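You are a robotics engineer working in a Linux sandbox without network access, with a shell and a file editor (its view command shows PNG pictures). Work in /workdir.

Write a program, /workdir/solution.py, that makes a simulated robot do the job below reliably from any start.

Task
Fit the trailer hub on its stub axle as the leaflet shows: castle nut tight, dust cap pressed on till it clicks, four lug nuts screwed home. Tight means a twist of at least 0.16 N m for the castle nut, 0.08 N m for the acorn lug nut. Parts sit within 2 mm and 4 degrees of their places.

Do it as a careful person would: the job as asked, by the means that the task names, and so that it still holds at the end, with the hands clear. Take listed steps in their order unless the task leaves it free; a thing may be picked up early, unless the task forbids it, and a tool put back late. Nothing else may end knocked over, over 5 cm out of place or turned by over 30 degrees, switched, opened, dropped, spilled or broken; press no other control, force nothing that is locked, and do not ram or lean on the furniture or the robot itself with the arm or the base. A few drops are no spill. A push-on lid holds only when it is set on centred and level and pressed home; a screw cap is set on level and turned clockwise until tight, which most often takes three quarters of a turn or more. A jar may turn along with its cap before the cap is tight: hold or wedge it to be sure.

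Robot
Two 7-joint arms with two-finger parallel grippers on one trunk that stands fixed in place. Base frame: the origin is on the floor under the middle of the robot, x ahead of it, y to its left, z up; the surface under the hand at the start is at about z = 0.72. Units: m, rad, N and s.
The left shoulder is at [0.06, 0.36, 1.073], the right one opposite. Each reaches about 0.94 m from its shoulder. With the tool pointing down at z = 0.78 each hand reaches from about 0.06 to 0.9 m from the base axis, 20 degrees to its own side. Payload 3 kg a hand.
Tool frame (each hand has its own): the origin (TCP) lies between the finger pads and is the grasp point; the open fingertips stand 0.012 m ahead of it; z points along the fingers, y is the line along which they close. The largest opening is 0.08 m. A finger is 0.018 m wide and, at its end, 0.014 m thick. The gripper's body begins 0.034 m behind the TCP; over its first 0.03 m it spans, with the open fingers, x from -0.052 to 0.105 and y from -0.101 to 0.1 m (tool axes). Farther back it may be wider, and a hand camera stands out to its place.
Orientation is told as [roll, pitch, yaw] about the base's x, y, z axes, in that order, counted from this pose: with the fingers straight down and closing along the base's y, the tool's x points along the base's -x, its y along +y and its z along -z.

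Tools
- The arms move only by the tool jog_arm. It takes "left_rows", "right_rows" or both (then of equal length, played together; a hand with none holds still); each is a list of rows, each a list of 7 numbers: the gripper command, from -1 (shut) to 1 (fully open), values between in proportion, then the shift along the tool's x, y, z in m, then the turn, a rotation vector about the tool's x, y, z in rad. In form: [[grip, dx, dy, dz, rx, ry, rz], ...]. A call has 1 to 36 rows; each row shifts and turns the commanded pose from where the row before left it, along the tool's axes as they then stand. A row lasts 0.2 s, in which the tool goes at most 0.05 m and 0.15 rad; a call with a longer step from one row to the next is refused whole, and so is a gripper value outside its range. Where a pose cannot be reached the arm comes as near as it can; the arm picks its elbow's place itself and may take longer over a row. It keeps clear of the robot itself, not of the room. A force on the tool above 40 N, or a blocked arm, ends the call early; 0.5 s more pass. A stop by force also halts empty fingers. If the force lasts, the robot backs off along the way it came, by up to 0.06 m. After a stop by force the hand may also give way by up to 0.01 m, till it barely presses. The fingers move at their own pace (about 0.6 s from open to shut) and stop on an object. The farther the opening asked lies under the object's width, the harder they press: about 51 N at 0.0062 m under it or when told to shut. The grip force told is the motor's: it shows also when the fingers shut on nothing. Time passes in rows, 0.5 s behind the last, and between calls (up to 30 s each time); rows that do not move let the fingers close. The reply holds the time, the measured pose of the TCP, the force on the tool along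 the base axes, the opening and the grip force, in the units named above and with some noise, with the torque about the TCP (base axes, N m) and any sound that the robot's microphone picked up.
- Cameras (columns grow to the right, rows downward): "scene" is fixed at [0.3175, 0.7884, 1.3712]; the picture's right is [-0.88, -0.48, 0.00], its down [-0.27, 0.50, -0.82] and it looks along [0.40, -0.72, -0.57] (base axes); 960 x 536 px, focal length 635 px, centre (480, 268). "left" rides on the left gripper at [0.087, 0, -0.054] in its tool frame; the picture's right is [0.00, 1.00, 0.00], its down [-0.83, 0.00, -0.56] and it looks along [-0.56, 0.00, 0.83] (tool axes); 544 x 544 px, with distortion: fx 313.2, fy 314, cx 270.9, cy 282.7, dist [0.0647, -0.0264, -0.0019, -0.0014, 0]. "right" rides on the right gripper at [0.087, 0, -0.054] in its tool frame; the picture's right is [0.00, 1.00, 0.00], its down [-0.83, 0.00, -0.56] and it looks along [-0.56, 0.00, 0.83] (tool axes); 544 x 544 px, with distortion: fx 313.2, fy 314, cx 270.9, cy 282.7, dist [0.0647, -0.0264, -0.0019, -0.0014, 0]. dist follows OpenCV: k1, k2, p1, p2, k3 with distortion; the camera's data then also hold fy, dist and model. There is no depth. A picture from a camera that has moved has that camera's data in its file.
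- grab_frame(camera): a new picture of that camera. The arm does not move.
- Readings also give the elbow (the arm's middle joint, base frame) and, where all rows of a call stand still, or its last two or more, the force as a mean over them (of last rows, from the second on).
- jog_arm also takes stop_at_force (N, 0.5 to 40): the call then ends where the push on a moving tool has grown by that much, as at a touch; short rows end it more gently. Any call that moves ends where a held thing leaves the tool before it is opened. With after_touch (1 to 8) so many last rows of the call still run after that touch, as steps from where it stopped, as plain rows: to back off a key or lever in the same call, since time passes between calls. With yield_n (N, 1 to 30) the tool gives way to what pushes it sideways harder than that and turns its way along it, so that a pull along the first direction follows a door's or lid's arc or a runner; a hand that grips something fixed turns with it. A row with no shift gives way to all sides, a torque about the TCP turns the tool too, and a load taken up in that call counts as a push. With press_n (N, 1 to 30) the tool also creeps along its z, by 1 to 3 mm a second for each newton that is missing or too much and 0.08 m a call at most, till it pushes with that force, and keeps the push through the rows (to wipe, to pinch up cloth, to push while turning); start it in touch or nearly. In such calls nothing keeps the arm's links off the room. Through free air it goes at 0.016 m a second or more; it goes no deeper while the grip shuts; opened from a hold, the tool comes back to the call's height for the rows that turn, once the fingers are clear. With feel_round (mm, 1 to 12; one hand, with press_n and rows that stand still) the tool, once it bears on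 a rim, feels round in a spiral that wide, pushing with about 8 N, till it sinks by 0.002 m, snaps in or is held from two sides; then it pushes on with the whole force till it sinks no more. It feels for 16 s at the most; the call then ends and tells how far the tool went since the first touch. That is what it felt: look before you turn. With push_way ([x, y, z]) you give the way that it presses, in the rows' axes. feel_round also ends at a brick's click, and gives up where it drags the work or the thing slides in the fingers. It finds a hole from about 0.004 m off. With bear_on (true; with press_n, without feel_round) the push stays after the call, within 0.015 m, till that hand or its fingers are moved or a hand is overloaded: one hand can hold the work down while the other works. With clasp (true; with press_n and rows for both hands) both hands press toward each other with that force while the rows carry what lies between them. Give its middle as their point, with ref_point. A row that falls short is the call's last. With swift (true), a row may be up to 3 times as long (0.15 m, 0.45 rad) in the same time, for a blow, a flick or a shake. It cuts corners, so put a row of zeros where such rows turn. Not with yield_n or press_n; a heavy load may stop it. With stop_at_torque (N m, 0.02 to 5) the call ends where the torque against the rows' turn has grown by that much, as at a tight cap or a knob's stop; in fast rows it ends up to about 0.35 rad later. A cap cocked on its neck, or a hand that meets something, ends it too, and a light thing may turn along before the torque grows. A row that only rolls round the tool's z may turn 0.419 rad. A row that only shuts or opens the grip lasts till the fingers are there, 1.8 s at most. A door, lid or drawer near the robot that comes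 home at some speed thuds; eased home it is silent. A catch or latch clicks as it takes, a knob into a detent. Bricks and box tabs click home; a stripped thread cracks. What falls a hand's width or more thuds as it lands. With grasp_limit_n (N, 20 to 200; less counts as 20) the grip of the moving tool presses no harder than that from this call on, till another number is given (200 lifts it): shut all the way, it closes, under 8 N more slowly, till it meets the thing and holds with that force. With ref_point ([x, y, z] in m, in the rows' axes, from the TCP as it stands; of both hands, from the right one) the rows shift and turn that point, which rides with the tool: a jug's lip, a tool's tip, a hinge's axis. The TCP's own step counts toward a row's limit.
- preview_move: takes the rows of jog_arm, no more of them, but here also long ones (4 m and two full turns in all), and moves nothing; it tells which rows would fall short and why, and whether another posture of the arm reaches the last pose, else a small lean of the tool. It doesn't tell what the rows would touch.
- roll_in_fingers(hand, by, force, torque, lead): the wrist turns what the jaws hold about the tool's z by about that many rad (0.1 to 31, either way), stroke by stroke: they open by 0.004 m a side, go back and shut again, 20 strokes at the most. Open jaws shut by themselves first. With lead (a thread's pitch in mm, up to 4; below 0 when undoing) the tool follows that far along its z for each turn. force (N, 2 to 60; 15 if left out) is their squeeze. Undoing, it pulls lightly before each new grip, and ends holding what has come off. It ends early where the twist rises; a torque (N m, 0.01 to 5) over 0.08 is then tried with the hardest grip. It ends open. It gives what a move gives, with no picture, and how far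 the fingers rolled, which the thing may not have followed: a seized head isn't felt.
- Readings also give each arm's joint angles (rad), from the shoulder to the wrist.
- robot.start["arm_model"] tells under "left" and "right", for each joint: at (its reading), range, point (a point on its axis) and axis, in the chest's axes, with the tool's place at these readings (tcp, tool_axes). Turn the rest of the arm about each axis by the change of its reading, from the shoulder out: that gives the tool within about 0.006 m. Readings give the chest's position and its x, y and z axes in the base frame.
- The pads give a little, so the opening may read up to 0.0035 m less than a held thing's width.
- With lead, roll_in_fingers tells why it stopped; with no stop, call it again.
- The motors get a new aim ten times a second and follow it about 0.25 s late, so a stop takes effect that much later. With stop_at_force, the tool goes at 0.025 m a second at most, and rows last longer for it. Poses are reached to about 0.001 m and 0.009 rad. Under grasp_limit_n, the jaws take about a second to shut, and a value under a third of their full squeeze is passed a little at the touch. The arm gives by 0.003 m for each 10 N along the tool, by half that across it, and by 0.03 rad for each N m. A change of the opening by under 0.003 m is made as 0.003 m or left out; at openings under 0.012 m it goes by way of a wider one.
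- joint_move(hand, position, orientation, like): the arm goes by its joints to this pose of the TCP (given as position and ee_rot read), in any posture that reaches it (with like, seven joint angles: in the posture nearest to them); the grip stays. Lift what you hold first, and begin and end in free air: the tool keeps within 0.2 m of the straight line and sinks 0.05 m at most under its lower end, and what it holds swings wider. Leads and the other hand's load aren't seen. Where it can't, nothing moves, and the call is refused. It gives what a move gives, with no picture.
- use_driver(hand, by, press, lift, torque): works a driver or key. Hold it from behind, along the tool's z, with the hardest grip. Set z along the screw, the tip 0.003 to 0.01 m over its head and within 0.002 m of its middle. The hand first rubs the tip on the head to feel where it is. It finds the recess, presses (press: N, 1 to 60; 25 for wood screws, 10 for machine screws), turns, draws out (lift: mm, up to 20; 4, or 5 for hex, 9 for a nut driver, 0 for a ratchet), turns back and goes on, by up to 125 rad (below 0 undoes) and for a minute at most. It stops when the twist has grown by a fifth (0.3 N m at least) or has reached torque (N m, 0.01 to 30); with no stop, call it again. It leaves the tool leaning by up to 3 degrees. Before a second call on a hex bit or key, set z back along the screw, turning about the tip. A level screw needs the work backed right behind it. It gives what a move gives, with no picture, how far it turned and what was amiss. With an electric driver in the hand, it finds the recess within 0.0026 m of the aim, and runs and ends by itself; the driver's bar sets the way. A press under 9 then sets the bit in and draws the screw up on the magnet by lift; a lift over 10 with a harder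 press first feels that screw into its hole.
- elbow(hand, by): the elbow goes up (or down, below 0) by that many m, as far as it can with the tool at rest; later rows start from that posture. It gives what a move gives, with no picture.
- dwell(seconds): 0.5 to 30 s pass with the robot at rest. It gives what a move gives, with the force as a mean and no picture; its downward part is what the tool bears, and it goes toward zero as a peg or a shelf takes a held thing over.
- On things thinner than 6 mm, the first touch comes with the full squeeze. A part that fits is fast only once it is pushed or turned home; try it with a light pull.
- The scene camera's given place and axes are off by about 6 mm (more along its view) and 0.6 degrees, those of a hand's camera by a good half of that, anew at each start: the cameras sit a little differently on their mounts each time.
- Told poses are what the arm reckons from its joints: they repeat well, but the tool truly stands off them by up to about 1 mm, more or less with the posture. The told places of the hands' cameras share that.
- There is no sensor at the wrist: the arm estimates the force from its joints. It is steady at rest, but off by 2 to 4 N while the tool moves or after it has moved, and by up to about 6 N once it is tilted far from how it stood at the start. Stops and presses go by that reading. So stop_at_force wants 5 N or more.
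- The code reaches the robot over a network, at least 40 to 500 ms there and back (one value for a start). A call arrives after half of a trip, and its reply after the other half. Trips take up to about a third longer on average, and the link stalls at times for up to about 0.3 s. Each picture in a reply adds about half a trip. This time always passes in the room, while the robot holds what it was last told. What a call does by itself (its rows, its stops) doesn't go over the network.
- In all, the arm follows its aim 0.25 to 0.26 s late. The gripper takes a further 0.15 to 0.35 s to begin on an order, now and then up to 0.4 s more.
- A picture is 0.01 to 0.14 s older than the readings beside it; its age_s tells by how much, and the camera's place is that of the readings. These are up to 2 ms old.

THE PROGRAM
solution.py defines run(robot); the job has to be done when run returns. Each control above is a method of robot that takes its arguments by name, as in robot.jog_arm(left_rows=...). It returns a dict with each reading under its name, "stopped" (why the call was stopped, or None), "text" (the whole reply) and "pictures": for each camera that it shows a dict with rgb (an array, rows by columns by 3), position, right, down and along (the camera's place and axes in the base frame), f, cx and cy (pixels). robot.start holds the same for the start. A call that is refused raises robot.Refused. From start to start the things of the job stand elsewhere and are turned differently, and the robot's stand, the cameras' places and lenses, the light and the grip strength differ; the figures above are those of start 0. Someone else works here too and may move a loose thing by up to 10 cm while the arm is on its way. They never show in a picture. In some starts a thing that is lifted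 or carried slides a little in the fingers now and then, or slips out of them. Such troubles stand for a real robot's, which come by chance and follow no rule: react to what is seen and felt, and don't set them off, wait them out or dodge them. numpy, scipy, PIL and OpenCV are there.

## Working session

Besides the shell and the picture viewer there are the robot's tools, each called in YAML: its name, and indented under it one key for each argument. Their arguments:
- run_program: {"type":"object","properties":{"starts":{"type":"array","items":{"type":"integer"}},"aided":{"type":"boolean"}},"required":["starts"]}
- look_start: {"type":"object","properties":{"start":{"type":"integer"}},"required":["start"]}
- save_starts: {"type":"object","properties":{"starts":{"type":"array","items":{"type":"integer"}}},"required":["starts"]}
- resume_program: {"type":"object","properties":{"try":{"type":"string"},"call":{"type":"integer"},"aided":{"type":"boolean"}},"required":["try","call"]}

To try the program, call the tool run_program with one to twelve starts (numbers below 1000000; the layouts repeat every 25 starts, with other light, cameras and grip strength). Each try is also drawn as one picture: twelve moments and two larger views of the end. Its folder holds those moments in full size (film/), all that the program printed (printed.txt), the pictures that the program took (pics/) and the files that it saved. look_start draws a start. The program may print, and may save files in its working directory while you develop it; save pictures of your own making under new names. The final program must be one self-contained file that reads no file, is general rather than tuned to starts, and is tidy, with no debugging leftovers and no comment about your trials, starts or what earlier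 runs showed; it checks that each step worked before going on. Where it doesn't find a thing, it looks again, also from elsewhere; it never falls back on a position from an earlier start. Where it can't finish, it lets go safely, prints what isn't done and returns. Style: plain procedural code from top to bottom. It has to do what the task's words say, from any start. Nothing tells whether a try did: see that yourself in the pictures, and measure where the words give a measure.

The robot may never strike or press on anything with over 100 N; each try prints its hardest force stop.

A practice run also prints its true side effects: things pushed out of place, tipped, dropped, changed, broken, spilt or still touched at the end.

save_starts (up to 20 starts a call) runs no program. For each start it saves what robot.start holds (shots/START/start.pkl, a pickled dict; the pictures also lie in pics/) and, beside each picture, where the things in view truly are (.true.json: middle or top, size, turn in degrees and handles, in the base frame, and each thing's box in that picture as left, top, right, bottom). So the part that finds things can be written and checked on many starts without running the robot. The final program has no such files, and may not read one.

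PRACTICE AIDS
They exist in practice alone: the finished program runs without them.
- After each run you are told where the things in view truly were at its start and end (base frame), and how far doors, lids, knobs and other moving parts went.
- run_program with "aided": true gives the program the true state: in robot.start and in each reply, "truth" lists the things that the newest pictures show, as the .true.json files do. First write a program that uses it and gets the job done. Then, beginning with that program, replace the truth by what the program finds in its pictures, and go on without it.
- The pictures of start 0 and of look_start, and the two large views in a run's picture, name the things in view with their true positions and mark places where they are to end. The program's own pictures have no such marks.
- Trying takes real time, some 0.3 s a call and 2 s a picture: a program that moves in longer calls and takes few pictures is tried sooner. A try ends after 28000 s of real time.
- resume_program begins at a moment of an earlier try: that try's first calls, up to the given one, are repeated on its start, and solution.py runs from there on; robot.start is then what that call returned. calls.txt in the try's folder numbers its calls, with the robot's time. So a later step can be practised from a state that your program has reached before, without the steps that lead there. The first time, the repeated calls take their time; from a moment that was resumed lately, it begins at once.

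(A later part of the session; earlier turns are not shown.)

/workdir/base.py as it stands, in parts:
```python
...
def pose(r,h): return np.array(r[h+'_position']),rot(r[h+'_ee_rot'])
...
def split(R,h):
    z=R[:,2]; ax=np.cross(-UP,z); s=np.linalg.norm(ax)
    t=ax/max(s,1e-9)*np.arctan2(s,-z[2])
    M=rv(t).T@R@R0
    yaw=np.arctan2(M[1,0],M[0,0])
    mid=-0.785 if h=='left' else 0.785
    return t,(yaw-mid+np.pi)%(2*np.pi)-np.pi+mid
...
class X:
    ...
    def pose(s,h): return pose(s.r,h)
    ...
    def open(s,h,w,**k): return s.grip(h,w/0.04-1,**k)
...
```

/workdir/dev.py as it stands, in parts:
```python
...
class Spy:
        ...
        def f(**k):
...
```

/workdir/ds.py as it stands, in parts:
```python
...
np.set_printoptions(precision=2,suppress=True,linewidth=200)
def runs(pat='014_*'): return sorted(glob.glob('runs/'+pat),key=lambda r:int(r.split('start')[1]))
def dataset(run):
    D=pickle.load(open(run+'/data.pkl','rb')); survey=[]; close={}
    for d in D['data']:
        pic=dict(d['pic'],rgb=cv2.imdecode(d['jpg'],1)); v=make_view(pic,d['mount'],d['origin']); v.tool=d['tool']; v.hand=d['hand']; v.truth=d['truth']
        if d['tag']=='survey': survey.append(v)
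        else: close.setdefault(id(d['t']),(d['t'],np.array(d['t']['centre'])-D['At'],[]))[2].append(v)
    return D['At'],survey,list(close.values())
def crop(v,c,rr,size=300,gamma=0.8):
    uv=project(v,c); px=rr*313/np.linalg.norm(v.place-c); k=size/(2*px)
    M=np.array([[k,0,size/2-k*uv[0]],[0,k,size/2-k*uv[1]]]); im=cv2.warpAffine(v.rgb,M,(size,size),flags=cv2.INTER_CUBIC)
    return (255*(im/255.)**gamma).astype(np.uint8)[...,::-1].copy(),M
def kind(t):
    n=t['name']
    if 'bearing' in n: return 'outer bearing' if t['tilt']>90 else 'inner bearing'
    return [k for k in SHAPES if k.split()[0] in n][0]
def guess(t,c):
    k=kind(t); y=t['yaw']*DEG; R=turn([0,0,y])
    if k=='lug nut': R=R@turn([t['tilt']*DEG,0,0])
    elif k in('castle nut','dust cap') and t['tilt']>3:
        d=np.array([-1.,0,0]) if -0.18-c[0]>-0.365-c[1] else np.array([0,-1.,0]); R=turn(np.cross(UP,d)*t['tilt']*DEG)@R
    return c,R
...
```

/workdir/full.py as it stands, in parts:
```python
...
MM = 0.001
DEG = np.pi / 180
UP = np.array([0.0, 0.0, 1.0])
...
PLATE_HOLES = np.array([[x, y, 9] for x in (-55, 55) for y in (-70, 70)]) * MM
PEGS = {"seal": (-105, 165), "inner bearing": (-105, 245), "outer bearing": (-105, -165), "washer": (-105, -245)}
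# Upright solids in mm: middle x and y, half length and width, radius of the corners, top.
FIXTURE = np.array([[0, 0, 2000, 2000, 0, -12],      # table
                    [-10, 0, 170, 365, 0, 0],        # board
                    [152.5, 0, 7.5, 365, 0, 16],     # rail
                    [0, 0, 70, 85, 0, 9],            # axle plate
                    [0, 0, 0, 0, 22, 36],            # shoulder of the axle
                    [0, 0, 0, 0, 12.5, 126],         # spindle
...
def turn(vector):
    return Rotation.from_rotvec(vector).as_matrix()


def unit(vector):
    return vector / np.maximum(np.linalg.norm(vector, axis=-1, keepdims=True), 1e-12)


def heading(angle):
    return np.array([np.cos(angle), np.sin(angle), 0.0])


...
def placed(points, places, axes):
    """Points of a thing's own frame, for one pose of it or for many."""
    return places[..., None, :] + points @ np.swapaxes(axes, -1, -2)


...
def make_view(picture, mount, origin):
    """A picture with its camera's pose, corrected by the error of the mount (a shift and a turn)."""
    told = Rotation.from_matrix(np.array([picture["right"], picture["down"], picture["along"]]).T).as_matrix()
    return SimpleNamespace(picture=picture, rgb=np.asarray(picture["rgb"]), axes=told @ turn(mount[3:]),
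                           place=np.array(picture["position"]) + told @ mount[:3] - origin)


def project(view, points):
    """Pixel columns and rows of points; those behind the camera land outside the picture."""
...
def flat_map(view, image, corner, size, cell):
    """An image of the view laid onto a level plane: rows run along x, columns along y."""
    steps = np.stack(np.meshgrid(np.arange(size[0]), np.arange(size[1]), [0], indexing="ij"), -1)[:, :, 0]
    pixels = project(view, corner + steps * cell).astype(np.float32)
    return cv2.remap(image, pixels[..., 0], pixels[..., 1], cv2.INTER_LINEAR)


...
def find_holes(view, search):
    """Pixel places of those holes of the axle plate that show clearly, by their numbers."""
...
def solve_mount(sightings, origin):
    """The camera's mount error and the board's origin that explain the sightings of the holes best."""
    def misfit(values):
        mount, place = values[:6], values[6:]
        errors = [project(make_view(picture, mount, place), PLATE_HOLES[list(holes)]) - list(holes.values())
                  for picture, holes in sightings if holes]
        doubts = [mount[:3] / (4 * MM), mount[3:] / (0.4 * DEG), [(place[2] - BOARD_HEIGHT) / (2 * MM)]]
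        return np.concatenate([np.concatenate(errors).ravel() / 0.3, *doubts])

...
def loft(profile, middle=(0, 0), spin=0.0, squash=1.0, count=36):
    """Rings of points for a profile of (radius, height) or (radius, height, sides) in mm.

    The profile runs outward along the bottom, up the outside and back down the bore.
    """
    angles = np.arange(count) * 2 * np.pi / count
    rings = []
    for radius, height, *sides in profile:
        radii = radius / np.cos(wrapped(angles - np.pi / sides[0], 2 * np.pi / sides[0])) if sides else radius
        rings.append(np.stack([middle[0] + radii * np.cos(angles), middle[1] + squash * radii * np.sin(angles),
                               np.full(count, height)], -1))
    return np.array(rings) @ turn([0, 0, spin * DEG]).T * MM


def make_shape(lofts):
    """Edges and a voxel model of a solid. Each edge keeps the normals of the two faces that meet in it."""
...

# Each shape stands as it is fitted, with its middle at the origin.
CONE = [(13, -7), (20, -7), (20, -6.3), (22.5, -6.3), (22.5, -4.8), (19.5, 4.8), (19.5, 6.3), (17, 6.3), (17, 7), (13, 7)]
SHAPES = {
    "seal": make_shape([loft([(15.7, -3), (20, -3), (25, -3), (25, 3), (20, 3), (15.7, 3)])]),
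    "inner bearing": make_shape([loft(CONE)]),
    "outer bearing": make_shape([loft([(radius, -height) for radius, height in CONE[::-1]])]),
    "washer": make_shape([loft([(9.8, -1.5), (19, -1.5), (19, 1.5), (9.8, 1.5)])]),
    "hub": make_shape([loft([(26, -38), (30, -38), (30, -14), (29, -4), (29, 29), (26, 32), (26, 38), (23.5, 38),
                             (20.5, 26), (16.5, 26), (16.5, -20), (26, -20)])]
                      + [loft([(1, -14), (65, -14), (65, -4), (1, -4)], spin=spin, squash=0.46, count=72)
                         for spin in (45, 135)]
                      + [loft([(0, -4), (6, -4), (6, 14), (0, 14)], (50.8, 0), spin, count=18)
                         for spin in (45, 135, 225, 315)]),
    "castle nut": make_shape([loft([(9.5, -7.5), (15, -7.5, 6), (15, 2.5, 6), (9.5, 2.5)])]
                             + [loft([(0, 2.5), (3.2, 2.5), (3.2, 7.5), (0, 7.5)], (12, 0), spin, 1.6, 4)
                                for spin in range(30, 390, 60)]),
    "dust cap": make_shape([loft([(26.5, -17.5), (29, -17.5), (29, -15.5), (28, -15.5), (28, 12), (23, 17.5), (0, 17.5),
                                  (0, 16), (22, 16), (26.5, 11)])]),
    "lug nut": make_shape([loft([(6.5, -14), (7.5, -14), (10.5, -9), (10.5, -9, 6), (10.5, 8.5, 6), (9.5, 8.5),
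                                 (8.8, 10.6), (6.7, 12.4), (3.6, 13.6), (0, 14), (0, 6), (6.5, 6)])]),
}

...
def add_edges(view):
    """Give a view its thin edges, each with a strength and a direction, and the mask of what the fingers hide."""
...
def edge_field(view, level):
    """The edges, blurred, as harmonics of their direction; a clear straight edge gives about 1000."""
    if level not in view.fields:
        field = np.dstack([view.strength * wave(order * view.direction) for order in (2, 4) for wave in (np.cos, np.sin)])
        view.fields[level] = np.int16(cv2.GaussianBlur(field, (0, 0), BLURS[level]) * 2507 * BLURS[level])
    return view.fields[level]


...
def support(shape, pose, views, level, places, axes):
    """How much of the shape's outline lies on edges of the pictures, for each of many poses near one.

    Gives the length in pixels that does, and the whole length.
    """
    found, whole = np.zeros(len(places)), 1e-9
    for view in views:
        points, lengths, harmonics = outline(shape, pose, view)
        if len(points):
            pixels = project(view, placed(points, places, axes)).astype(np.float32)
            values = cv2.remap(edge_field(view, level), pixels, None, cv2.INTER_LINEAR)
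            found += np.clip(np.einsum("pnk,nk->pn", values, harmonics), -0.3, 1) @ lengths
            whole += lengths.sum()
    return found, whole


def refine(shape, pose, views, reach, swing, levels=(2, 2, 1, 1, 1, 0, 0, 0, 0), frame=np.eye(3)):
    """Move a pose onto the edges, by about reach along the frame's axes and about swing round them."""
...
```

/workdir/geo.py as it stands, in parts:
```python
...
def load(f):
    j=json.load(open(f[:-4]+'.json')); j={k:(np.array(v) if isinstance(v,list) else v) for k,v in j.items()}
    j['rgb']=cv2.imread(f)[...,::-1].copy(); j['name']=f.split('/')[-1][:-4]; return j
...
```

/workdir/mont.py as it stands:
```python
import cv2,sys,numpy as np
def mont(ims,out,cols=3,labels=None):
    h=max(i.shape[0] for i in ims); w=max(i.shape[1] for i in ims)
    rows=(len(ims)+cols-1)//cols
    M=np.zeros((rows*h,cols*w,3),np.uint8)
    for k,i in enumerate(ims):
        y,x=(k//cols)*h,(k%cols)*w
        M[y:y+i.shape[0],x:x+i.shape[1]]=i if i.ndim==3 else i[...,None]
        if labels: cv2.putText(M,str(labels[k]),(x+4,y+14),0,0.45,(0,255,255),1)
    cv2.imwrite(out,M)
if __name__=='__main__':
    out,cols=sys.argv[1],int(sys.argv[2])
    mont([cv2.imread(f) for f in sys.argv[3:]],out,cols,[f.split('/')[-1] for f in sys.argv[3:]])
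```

```bash
cd /workdir && cat > t11.py <<'E'
from ds import *
import geo,collections,sys
out={}
for run in runs():
    D=pickle.load(open(run+'/data.pkl','rb')); At=D['At']; row=[]
    for h in('right','left'):
        P=[geo.load(f) for f in sorted(glob.glob(f'{run}/pics/*_{h}.png'))[1:7]]
        d=[d for d in D['data'] if d['hand']==h][0]; m,o=d['mount'],d['origin']+[0,0,0.003]
        S=[(p,find_holes(make_view(p,m,o),3*MM)) for p in P]
        m2,o2,e=solve_mount(S,o); out[run,h]=(m2,o2)
        row+=[h,(o2-At)*1000,m2[:3]*1000,'%.2f'%e]
    print(run[9:],*row)
pickle.dump(out,open('recal.pkl','wb'))
E
python t11.py; sed -i 's/(place\[2\] - BOARD_HEIGHT) \/ (2 \* MM)/(place[2] - BOARD_HEIGHT) \/ (0.2 * MM)/' src/d_camera.py; cat src/*.py > full.py; python t11.py
```

```text
start1 right [0.3482 0.7722 0.1254] [-1.2724  1.322   4.5221] 0.14 left [-0.043   1.4662  1.9714] [ 2.3694  0.5422 -6.6959] 0.18
start2 right [-1.3151  1.8433  0.4852] [ 0.44    1.9691 -2.109 ] 0.16 left [-0.4648  0.2891  2.2241] [0.4104 0.6922 2.7707] 0.11
start3 right [ 0.1804 -1.2581  1.5889] [ 2.0951  1.3539 -0.6333] 0.18 left [-0.2351 -0.6967  2.7079] [0.8769 3.3292 9.3278] 0.17
start4 right [0.7018 0.215  1.0491] [-1.5386 -0.7452 -1.7824] 0.24 left [ 0.178  -0.176   1.3446] [ 0.391  -1.5824 -0.7871] 0.14
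start8 right [ 0.7355  0.9102 -0.1227] [ 1.0749  1.6545 -2.825 ] 0.07 left [0.2234 0.2293 2.8842] [-1.4464 -3.4851  5.9342] 0.10
start10 right [-0.5607  0.3041  0.3118] [-0.1711  2.2327 -1.6591] 0.15 left [-0.2358  0.4034  1.9776] [-4.5081  0.7756 -2.6311] 0.09
start13 right [-0.1371 -0.5179  0.1259] [0.3848 0.9499 4.8994] 0.17 left [0.841  0.313  1.8785] [-0.3784 -2.9445 -6.228 ] 0.13
start15 right [0.2824 0.5296 0.6985] [-4.1321  1.0856  5.6461] 0.14 left [-0.5959 -0.5165  1.8052] [-1.5364  0.6303  7.5993] 0.09
start18 right [-0.5865  0.7078  1.0414] [ 2.7695  2.3243 -2.6547] 0.15 left [ 0.6781 -0.0488  3.4674] [-4.3522 -0.2758  3.7238] 0.10
start19 right [-0.0441 -0.7629  0.3059] [-4.3491  0.8735 -0.7365] 0.12 left [ 0.3573 -0.5715  1.7393] [-0.1036 -1.2401  0.0819] 0.11
start21 right [ 0.4456 -1.234   0.4373] [ 0.675  -0.596   1.2088] 0.06 left [ 0.3163 -1.2148  3.3844] [-2.1175  2.7457  1.2724] 0.11
start22 right [-0.9063  0.0087  0.2407] [ 0.3132  1.0025 -4.9583] 0.17 left [-0.2313  0.0808  2.7363] [2.1298 4.0788 8.027 ] 0.08
start1 right [0.3568 0.7731 0.0266] [-1.2704  1.2235  4.5995] 0.13 left [0.0521 1.3964 0.5792] [ 2.2285 -1.205  -5.4924] 0.24
start2 right [-1.2708  1.8408  0.1608] [ 0.4331  1.5871 -1.873 ] 0.18 left [-0.4209  0.2401  0.985 ] [ 0.326  -0.8574  3.7897] 0.14
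start3 right [ 0.4873 -1.1022  0.4255] [1.8238 0.5011 0.3517] 0.16 left [-0.1263 -0.7288  1.2721] [ 0.9069  1.7638 10.4205] 0.24
start4 right [0.924  0.3137 0.2189] [-1.6701 -1.3251 -1.079 ] 0.21 left [ 0.2323 -0.1602  0.574 ] [ 0.3568 -2.4032 -0.1347] 0.15
start8 right [ 0.7099  0.898  -0.0261] [ 1.0864  1.725  -2.9048] 0.07 left [0.2849 0.1973 1.5668] [-1.4207 -4.9487  7.0351] 0.16
start10 right [-0.5236  0.2993  0.0982] [-0.1902  1.9797 -1.499 ] 0.16 left [-0.1804  0.3641  0.7823] [-4.5114 -0.6781 -1.6584] 0.10
start13 right [-0.1155 -0.5123  0.0347] [0.3658 0.8753 4.976 ] 0.16 left [0.8947 0.2651 0.69  ] [-0.3434 -4.4189 -5.2174] 0.23
start15 right [0.3915 0.558  0.223 ] [-4.2653  0.6115  6.0305] 0.16 left [-0.5531 -0.55    0.7574] [-1.5039 -0.6656  8.4607] 0.12
start18 right [-0.5215  0.7155  0.2216] [ 2.7346  1.4803 -2.0328] 0.16 left [ 0.7484 -0.1173  2.1662] [-4.4137 -1.815   4.8222] 0.19
start19 right [ 0.0092 -0.7612  0.0927] [-4.3939  0.6759 -0.567 ] 0.11 left [ 0.4089 -0.5899  0.5494] [-0.0595 -2.517   1.0732] 0.12
start21 right [ 0.5102 -1.2165  0.1351] [ 0.5999 -0.8816  1.4555] 0.06 left [ 0.371  -1.2517  2.0772] [-2.0901  1.2414  2.3458] 0.14
start22 right [-0.8573  0.0342  0.0497] [ 0.2616  0.8556 -4.7993] 0.17 left [-0.1889  0.032   1.7932] [2.1241 2.8337 8.7624] 0.13
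```

```bash
cd /workdir && sed -i 's/(place\[2\] - BOARD_HEIGHT) \/ (0.2 \* MM)/(place[2] - BOARD_HEIGHT) \/ (2 * MM)/' src/d_camera.py; cat src/*.py > full.py; python t11.py >/dev/null
python - <<'E'
s=open('ds.py').read()
s=s.replace("v=make_view(pic,d['mount'],d['origin'])","v=make_view(pic,*RECAL[run,d['hand']])").replace("def runs(","RECAL=pickle.load(open('recal.pkl','rb'))\ndef runs(")
open('ds.py','w').write(s)
E
cat > t12.py <<'E'
from ds import *
from mont import mont
ims=[]
for k in ('castle nut','lug nut'):
  n=0
  for run in runs():
    At,S,C=dataset(run)
    for t,c,V in C:
        if kind(t)!=k: continue
        v=min(V,key=lambda v:np.linalg.norm(v.place-c))
        im,M=crop(v,c,0.021,320,0.6); ims.append(im); break
mont(ims,'v/a.png',6)
E
python t12.py
```

```text
(no output)
```

View /workdir/v/a.png

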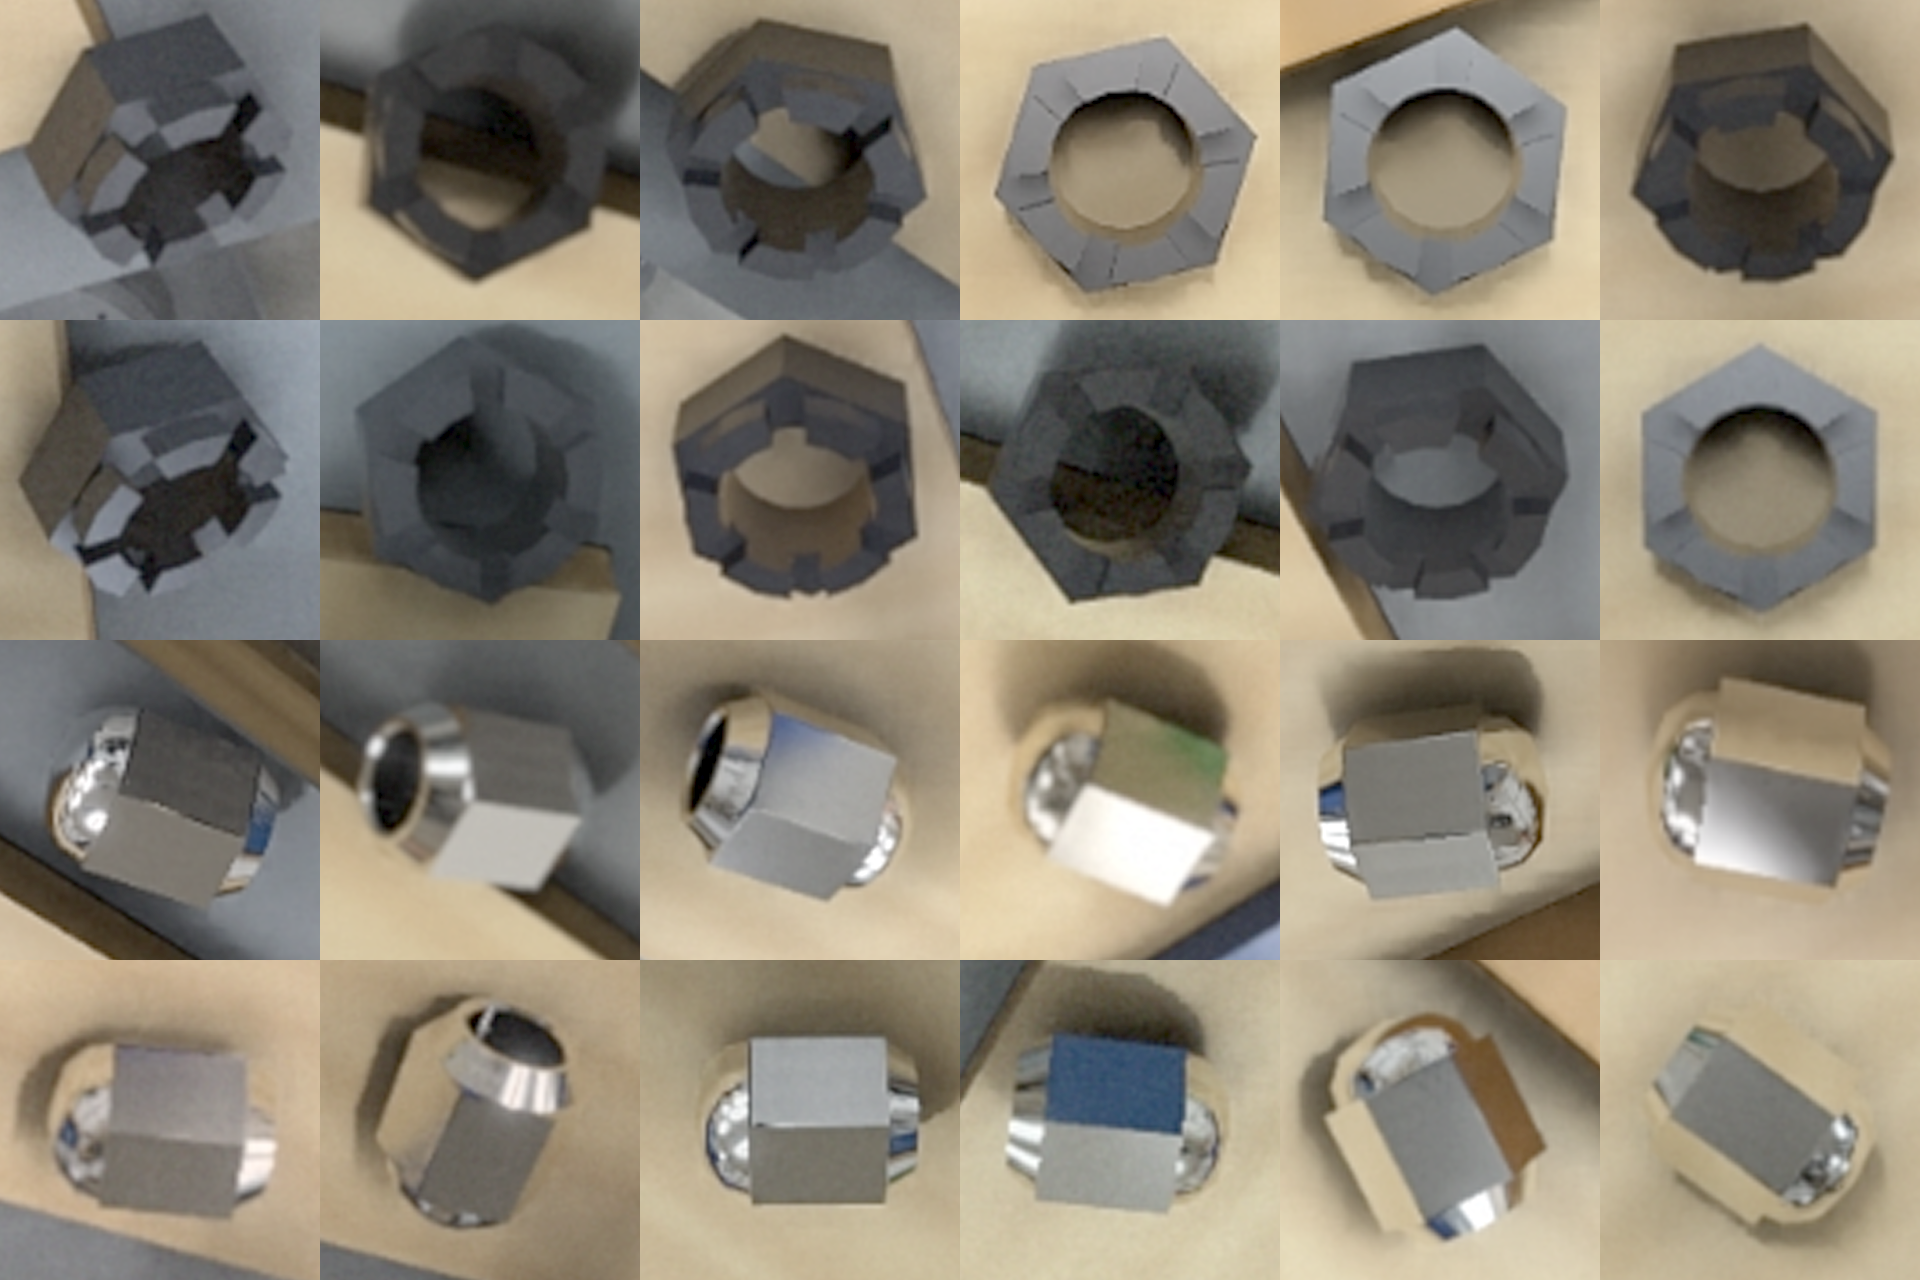

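```bash
cd /workdir && sed -i 's/wrapped(angles - np.pi \/ sides\[0\], /wrapped(angles - np.pi \/ 2, /' src/e_shapes.py && cat src/*.py > full.py && cat > tune.py <<'E'
from ds import *
import sys,time
def cone(p): return [(p['b'],-7),(p['w'],-7),(p['w'],p['z0']),(p['W'],p['z0']),(p['W'],p['z1']),(p['N'],p['z2']),(p['N'],p['z3']),(p['n'],p['z3']),(p['n'],7),(p['b'],7)]
M={
'seal':(dict(a=15.7,b=20,c=25),lambda p:[loft([(p['a'],-3),(p['b'],-3),(p['c'],-3),(p['c'],3),(p['b'],3),(p['a'],3)])]),
'washer':(dict(a=9.8,c=19),lambda p:[loft([(p['a'],-1.5),(p['c'],-1.5),(p['c'],1.5),(p['a'],1.5)])]),
'inner bearing':(dict(b=13,w=20,W=22.5,N=19.5,n=17,z0=-6.3,z1=-4.8,z2=4.8,z3=6.3),lambda p:[loft(cone(p))]),
'outer bearing':(dict(b=13,w=20,W=22.5,N=19.5,n=17,z0=-6.3,z1=-4.8,z2=4.8,z3=6.3),lambda p:[loft([(r,-h) for r,h in cone(p)[::-1]])]),
'hub':(dict(r0=30,f0=-14,f1=-4,B=29,b1=29,s=26,s0=32,i=23.5,i2=20.5,z2=26,i3=16.5,L=65,q=30,sr=6,st=14,R=50.8),lambda p:[loft([(26,-38),(p['r0'],-38),(p['r0'],p['f0']),(p['B'],p['f1']),(p['B'],p['b1']),(p['s'],p['s0']),(p['s'],38),(p['i'],38),(p['i2'],p['z2']),(p['i3'],p['z2']),(p['i3'],-20),(26,-20)])]+[loft([(1,p['f0']),(p['L'],p['f0']),(p['L'],p['f1']),(1,p['f1'])],spin=s,squash=p['q']/p['L'],count=72) for s in(45,135)]+[loft([(0,p['f1']),(p['sr'],p['f1']),(p['sr'],p['st']),(0,p['st'])],(p['R'],0),s,count=18) for s in(45,135,225,315)]),
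'castle nut':(dict(a=9.5,h=15,z=3,m=2.3,q=4.2,R=11.8),lambda p:[loft([(p['a'],-7.5),(p['h'],-7.5,6),(p['h'],p['z'],6),(p['a'],p['z'])])]+[loft([(0,p['z']),(p['m'],p['z'],4),(p['m'],7.5,4),(0,7.5)],(p['R'],0),s,p['q']/p['m'],8) for s in range(30,390,60)]),
'castle nut2':(dict(a=9.5,h=15,z=3,R=14.4),lambda p:[loft([(p['a'],-7.5),(p['h'],-7.5,6),(p['h'],p['z'],6),(p['R'],p['z']),(p['R'],7.5),(p['a'],7.5)])]),
'dust cap':(dict(l=29,lz=-15.5,r=28,z=12,t=23),lambda p:[loft([(26.5,-17.5),(p['l'],-17.5),(p['l'],p['lz']),(p['r'],p['lz']),(p['r'],p['z']),(p['t'],17.5),(0,17.5),(0,14),(22,14),(26.5,9)])]),
'lug nut':(dict(b=6.5,c=7.5,C=10.3,z0=-9,h=10.5,z1=7.5,d=9.8),lambda p:[loft([(p['b'],-14),(p['c'],-14),(p['C'],p['z0']),(p['h'],p['z0'],6),(p['h'],p['z1'],6)]+[(p['d']*np.cos(a),p['z1']+(14-p['z1'])*np.sin(a)) for a in np.arange(6)*np.pi/10]+[(0,6),(p['b'],6)])]),
}
data=[]
for run in runs():
    At,S,C=dataset(run)
    for t,c,V in C:
        if kind(t) in [a.rstrip('2') for a in sys.argv[1:]] and len(V)==3 and (kind(t)!='lug nut' or (t['tilt']==90 and len(data)%2==0 or data.append(None))):
            for v in V: add_edges(v); edge_field(v,0); edge_field(v,1); v.rgb=v.picture['rgb']=None
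            data.append((t,c,V))
data=[d for d in data if d]
for k in sys.argv[1:]:
    p,mk=M[k]; D=[d for d in data if kind(d[0])==k.rstrip('2')]
    poses=[guess(t,c) for t,c,V in D]
    for it,steps in enumerate(((0.5,1),(0.3,),(0.15,))):
        sh=make_shape(mk(p)); F=[refine(sh,g,d[2],0.7*MM,2*DEG,levels=(1,1,1,0,0,0,0)) for g,d in zip(poses,D)]; poses=[f.pose for f in F]
        def sc(p):
            sh=make_shape(mk(p)); r=np.array([[x[0] if i==0 else x for i,x in enumerate(support(sh,g,d[2],0,g[0][None],g[1][None]))] for g,d in zip(poses,D)]).sum(0); return r[0]-0.2*r[1]
        best=sc(p)
        for n in p:
            for s in steps:
                for sg in(1,-1):
                    for _ in range(3):
                        q=dict(p); q[n]=round(q[n]+sg*s,2); v=sc(q)
                        if v>best+1: best,p=v,q
                        else: break
    print(k,p,'score %.0f share %.2f'%(best/len(D),np.mean([f.share for f in F])),np.median([(g[0]-d[1])*1000 for g,d in zip(poses,D)],0),flush=True)
E
(python tune.py seal washer "inner bearing" "outer bearing" "lug nut" > t_a.txt 2>&1 &) ; python tune.py hub "castle nut" "castle nut2" "dust cap"; sleep 5; cat t_a.txt
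```

```text
hub {'r0': 30.35, 'f0': -12.85, 'f1': -4.85, 'B': 29, 'b1': 30.95, 's': 25.2, 's0': 29.95, 'i': 23.0, 'i2': 20.35, 'z2': 27.1, 'i3': 16.5, 'L': 65.65, 'q': 32.9, 'sr': 6.15, 'st': 11.65, 'R': 50.8} score 1963 share 0.45 [-0.17  0.15 -0.67]
castle nut {'a': 9.65, 'h': 15, 'z': 3.3, 'm': 2.3, 'q': 4.2, 'R': 11.8} score 250 share 0.30 [-0.09  0.   -0.17]
castle nut2 {'a': 9.65, 'h': 15, 'z': 3.3, 'R': 14.4} score 313 share 0.35 [-0.09 -0.03 -0.22]
dust cap {'l': 29, 'lz': -15.65, 'r': 28, 'z': 12.3, 't': 23} score 1184 share 0.53 [-0.07  0.17 -0.82]
seal {'a': 15.7, 'b': 19.85, 'c': 25} score 1190 share 0.59 [-0.1   0.15 -0.1 ]
washer {'a': 9.8, 'c': 19} score 552 share 0.55 [ 0.05  0.14 -0.05]
inner bearing {'b': 13.5, 'w': 20, 'W': 22.5, 'N': 19.65, 'n': 17, 'z0': -6.3, 'z1': -5.2, 'z2': 5.85, 'z3': 5.8} score 1239 share 0.51 [-0.08  0.18 -0.04]
outer bearing {'b': 13.5, 'w': 20, 'W': 22.5, 'N': 19.8, 'n': 17, 'z0': -6.3, 'z1': -6.3, 'z2': 5.9, 'z3': 6.0} score 1118 share 0.50 [-0.07  0.07 -0.43]
lug nut {'b': 7.3, 'c': 7.5, 'C': 10.5, 'z0': -9.5, 'h': 10.5, 'z1': 7.5, 'd': 10.45} score 206 share 0.33 [-0.24  0.2   0.  ]
```

```bash
cd /workdir && python - <<'E'
s=open('src/e_shapes.py').read()
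i=s.index('# Each shape stands')
s=s[:i]+'''# Each shape stands as it is fitted, with its middle at the origin.
CONE = [(13.3, -7), (20, -7), (20, -6.3), (22.5, -6.3), (22.5, -5.2), (19.7, 5.2), (19.7, 6), (17, 6), (17, 7),
        (13.3, 7)]
SHAPES = {
    "seal": make_shape([loft([(15.7, -3), (20, -3), (25, -3), (25, 3), (20, 3), (15.7, 3)])]),
    "inner bearing": make_shape([loft(CONE)]),
    "outer bearing": make_shape([loft([(radius, -height) for radius, height in CONE[::-1]])]),
    "washer": make_shape([loft([(9.8, -1.5), (19, -1.5), (19, 1.5), (9.8, 1.5)])]),
    "hub": make_shape([loft([(26, -38), (30.3, -38), (30.3, -13.5), (29, -5.5), (29, 30), (25.5, 30), (26, 37.5),
                             (23, 37.5), (20.3, 26.5), (16.5, 26.5), (16.5, -20), (26, -20)])]
                      + [loft([(1, -13.5), (65.6, -13.5), (65.6, -5.5), (1, -5.5)], spin=spin, squash=0.5, count=72)
                         for spin in (45, 135)]
                      + [loft([(0, -5.5), (6, -5.5), (6, 11.5), (0, 11.5)], (50.8, 0), spin, count=18)
                         for spin in (45, 135, 225, 315)]),
    "castle nut": make_shape([loft([(9.6, -7.5), (15, -7.5, 6), (15, 3.2, 6), (14.4, 3.2), (14.4, 7.5), (9.6, 7.5)])]),
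    "dust cap": make_shape([loft([(26.5, -17.5), (29, -17.5), (29, -16.2), (28, -16.2), (28, 11.6), (23, 16.8),
                                  (0, 16.8), (0, 15), (22, 15), (26.5, 10)])]),
    "lug nut": make_shape([loft([(6.9, -14), (7.5, -14), (10.5, -9.5), (10.5, -9.5, 6), (10.5, 7.5, 6), (10.4, 7.5),
                                 (9.9, 9.5), (8.4, 11.3), (6.1, 12.8), (3.2, 13.7), (0, 14), (0, 6), (6.9, 6)])]),
}
'''
open('src/e_shapes.py','w').write(s)
s=open('src/f_fit.py').read()
s=s.replace('''            values = cv2.remap(edge_field(view, level), pixels, None, cv2.INTER_LINEAR)
''','''            far = np.linalg.norm(view.place - pose[0]) > 0.26
            values = cv2.remap(edge_field(view, max(level - far, 0)), pixels, None, cv2.INTER_LINEAR)
''')
open('src/f_fit.py','w').write(s)
E
cat > src/g_find.py <<'E'


# ---------------------------------------------------------------- finding the parts

def spun(axes, span, step):
    return [turn(UP * angle * DEG) @ axes for angle in range(0, span, step)]


UPRIGHT, UPSIDE_DOWN, ON_ITS_SIDE = np.eye(3), turn([np.pi, 0, 0]), turn([np.pi / 2, 0, 0])
RESTS = {"seal": [UPRIGHT], "washer": [UPRIGHT], "hub": spun(UPRIGHT, 90, 10),
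         "inner bearing": [UPRIGHT, UPSIDE_DOWN], "outer bearing": [UPRIGHT, UPSIDE_DOWN],
         "dust cap": [UPRIGHT, UPSIDE_DOWN],
         "castle nut": spun(UPRIGHT, 60, 20) + spun(UPSIDE_DOWN, 60, 20),
         "lug nut": spun(ON_ITS_SIDE, 360, 15) + spun(UPRIGHT, 60, 30) + spun(UPSIDE_DOWN, 60, 30)}


def ground(points):
    """Height of the table, board, rail or plate under the points."""
    inside = (np.abs(points[..., None, :2] - FIXTURE[:4, :2]) < FIXTURE[:4, 2:4]).all(-1)
    return np.where(inside, FIXTURE[:4, 5], -1).max(-1)


def resting(shape, places, axes):
    """The places at those heights at which the shape, turned so, touches the ground."""
    points = placed(shape.points[::len(shape.points) // 300], places, axes)
    return places + UP * (ground(points) - points[..., 2]).max(-1)[..., None]


def busy_spots(views, shape, count):
    """Places where edges of all directions crowd together, as they do on a part of this size."""
    corner, size, cell = np.array([-0.26, -0.5, 0.5 * shape.radius]), (216, 500), 2 * MM
    busy, seen = np.zeros(size), np.zeros(size)
    for view in views:
        strong = view.strength ** 2
        layers = np.dstack([strong, strong * np.cos(2 * view.direction), strong * np.sin(2 * view.direction), view.open])
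        flat = flat_map(view, cv2.GaussianBlur(layers.astype(np.float32), (0, 0), 1.5), corner, size, cell)
        edges, along, across, shown = cv2.split(cv2.GaussianBlur(flat, (0, 0), 0.55 * shape.radius / cell))
        busy += np.sqrt(np.maximum(edges - np.hypot(along, across), 0) * shown)
        seen += shown
    busy /= seen + 0.5
    peaks = np.argwhere((busy == cv2.dilate(busy, np.ones((9, 9), np.uint8))) & (busy > 0.03))
    peaks = peaks[np.argsort(-busy[tuple(peaks.T)])[:count]]
    return [corner + np.append(peak * cell, 0) for peak in peaks]


def showing(views, place, count=4):
    """The nearest views that show a place."""
    pixels = [np.int32(project(view, place)) for view in views]
    views = [view for view, (column, row) in zip(views, pixels)
             if 20 < column < view.open.shape[1] - 20 and 20 < row < view.open.shape[0] - 20 and view.open[row, column]]
    return sorted(views, key=lambda view: np.linalg.norm(view.place - place))[:count]


def locate(kind, views, spot, reach, tries=3):
    """The best fit of a part that lies, stands or leans near a spot."""
    shape = SHAPES[kind]
    ticks = np.arange(-reach, reach + MM, 2 * MM)
    places = spot + np.stack(np.meshgrid(ticks, ticks, [0]), -1).reshape(-1, 3)
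    compass = np.array([heading(angle * DEG) for angle in range(0, 360, 90)])
    uphill = ground(spot + compass * (shape.radius + reach / 2)) @ compass
    leans = [np.cross(unit(uphill), UP) * angle * DEG for angle in ((0, 18, 36) if uphill @ uphill > MM ** 2 else (0,))]
    guesses = []
    for axes in (turn(lean) @ rest for lean in leans for rest in RESTS[kind]):
        rests = resting(shape, places, axes)
        found, whole = support(shape, (rests[len(rests) // 2], axes), views, 2, rests, axes)
        guesses.append((found.max() - 0.2 * whole, (rests[found.argmax()], axes)))
    guesses.sort(key=lambda guess: -guess[0])
    fits = [refine(shape, pose, views, 1.5 * MM, 6 * DEG) for _, pose in guesses[:tries]]
    return max(fits, key=lambda fit: fit.score)
E
cat src/*.py > full.py
cat > t13.py <<'E'
from ds import *
import time,sys
for run in runs()[int(sys.argv[1])::2]:
    At,S,C=dataset(run)
    for v in S: add_edges(v)
    T={}
    for v in S:
        for t in v.truth:
            if not any(k in t['name'] for k in('board','stub','leaflet')): T[tuple(t['centre'])]=t
    out=[]
    for k,n in(('hub',6),('dust cap',20),('castle nut',60),('lug nut',60)):
        t0=time.time(); sp=np.array(busy_spots(S,SHAPES[k],n)); dt=time.time()-t0
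        for c,t in T.items():
            if kind(t)==k:
                d=np.linalg.norm((sp-(c-At))[:,:2],axis=1); out.append('%s r%d d%.0f n%d'%(k[:3],d.argmin(),d.min()*1000,len(showing(S,c-At,9))))
    print(run[9:],'|'.join(out),len(sp),'%.1f'%dt)
E
python t13.py 0 & python t13.py 1; wait
```

```text
start1 hub r0 d24 n6|dus r12 d20 n6|cas r17 d5 n2|lug r2 d6 n7|lug r4 d4 n5|lug r5 d1 n6|lug r1 d7 n6 60 0.2
start3 hub r0 d26 n7|dus r16 d118 n3|cas r10 d4 n4|lug r5 d1 n7|lug r3 d5 n6|lug r12 d9 n4|lug r6 d9 n5 60 0.2
start8 hub r0 d34 n5|dus r14 d19 n6|cas r3 d10 n3|lug r14 d9 n4|lug r6 d6 n4|lug r4 d10 n6|lug r13 d16 n2 60 0.2
start13 hub r0 d38 n4|dus r16 d18 n6|cas r6 d5 n4|lug r0 d8 n7|lug r3 d5 n8|lug r11 d9 n4|lug r12 d9 n3 60 0.1
start18 hub r0 d44 n6|dus r17 d48 n5|cas r0 d2 n6|lug r0 d9 n6|lug r11 d12 n4|lug r3 d7 n7|lug r7 d4 n7 60 0.2
start21 hub r0 d32 n4|dus r12 d26 n6|cas r9 d9 n3|lug r1 d7 n7|lug r14 d9 n2|lug r4 d8 n6|lug r2 d7 n5 60 0.3
start2 hub r0 d28 n6|dus r11 d17 n6|cas r7 d5 n4|lug r1 d10 n7|lug r2 d8 n8|lug r11 d13 n5|lug r18 d20 n5 60 0.2
start4 hub r0 d35 n6|dus r14 d35 n7|cas r0 d3 n6|lug r22 d13 n3|lug r11 d3 n8|lug r3 d8 n6|lug r4 d7 n6 60 0.1
start10 hub r1 d23 n6|dus r19 d17 n3|cas r3 d4 n8|lug r3 d5 n8|lug r21 d6 n4|lug r0 d3 n6|lug r6 d9 n8 60 0.2
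start15 hub r1 d37 n6|dus r14 d17 n6|cas r11 d6 n2|lug r3 d10 n6|lug r2 d8 n6|lug r5 d7 n5|lug r14 d6 n3 60 0.3
start19 hub r0 d38 n6|dus r14 d18 n3|cas r2 d2 n6|lug r9 d8 n7|lug r6 d9 n7|lug r7 d9 n4|lug r11 d10 n5 60 0.1
start22 hub r0 d21 n4|dus r16 d31 n4|cas r1 d2 n6|lug r5 d5 n6|lug r18 d15 n5|lug r10 d8 n5|lug r3 d6 n7 60 0.1
```

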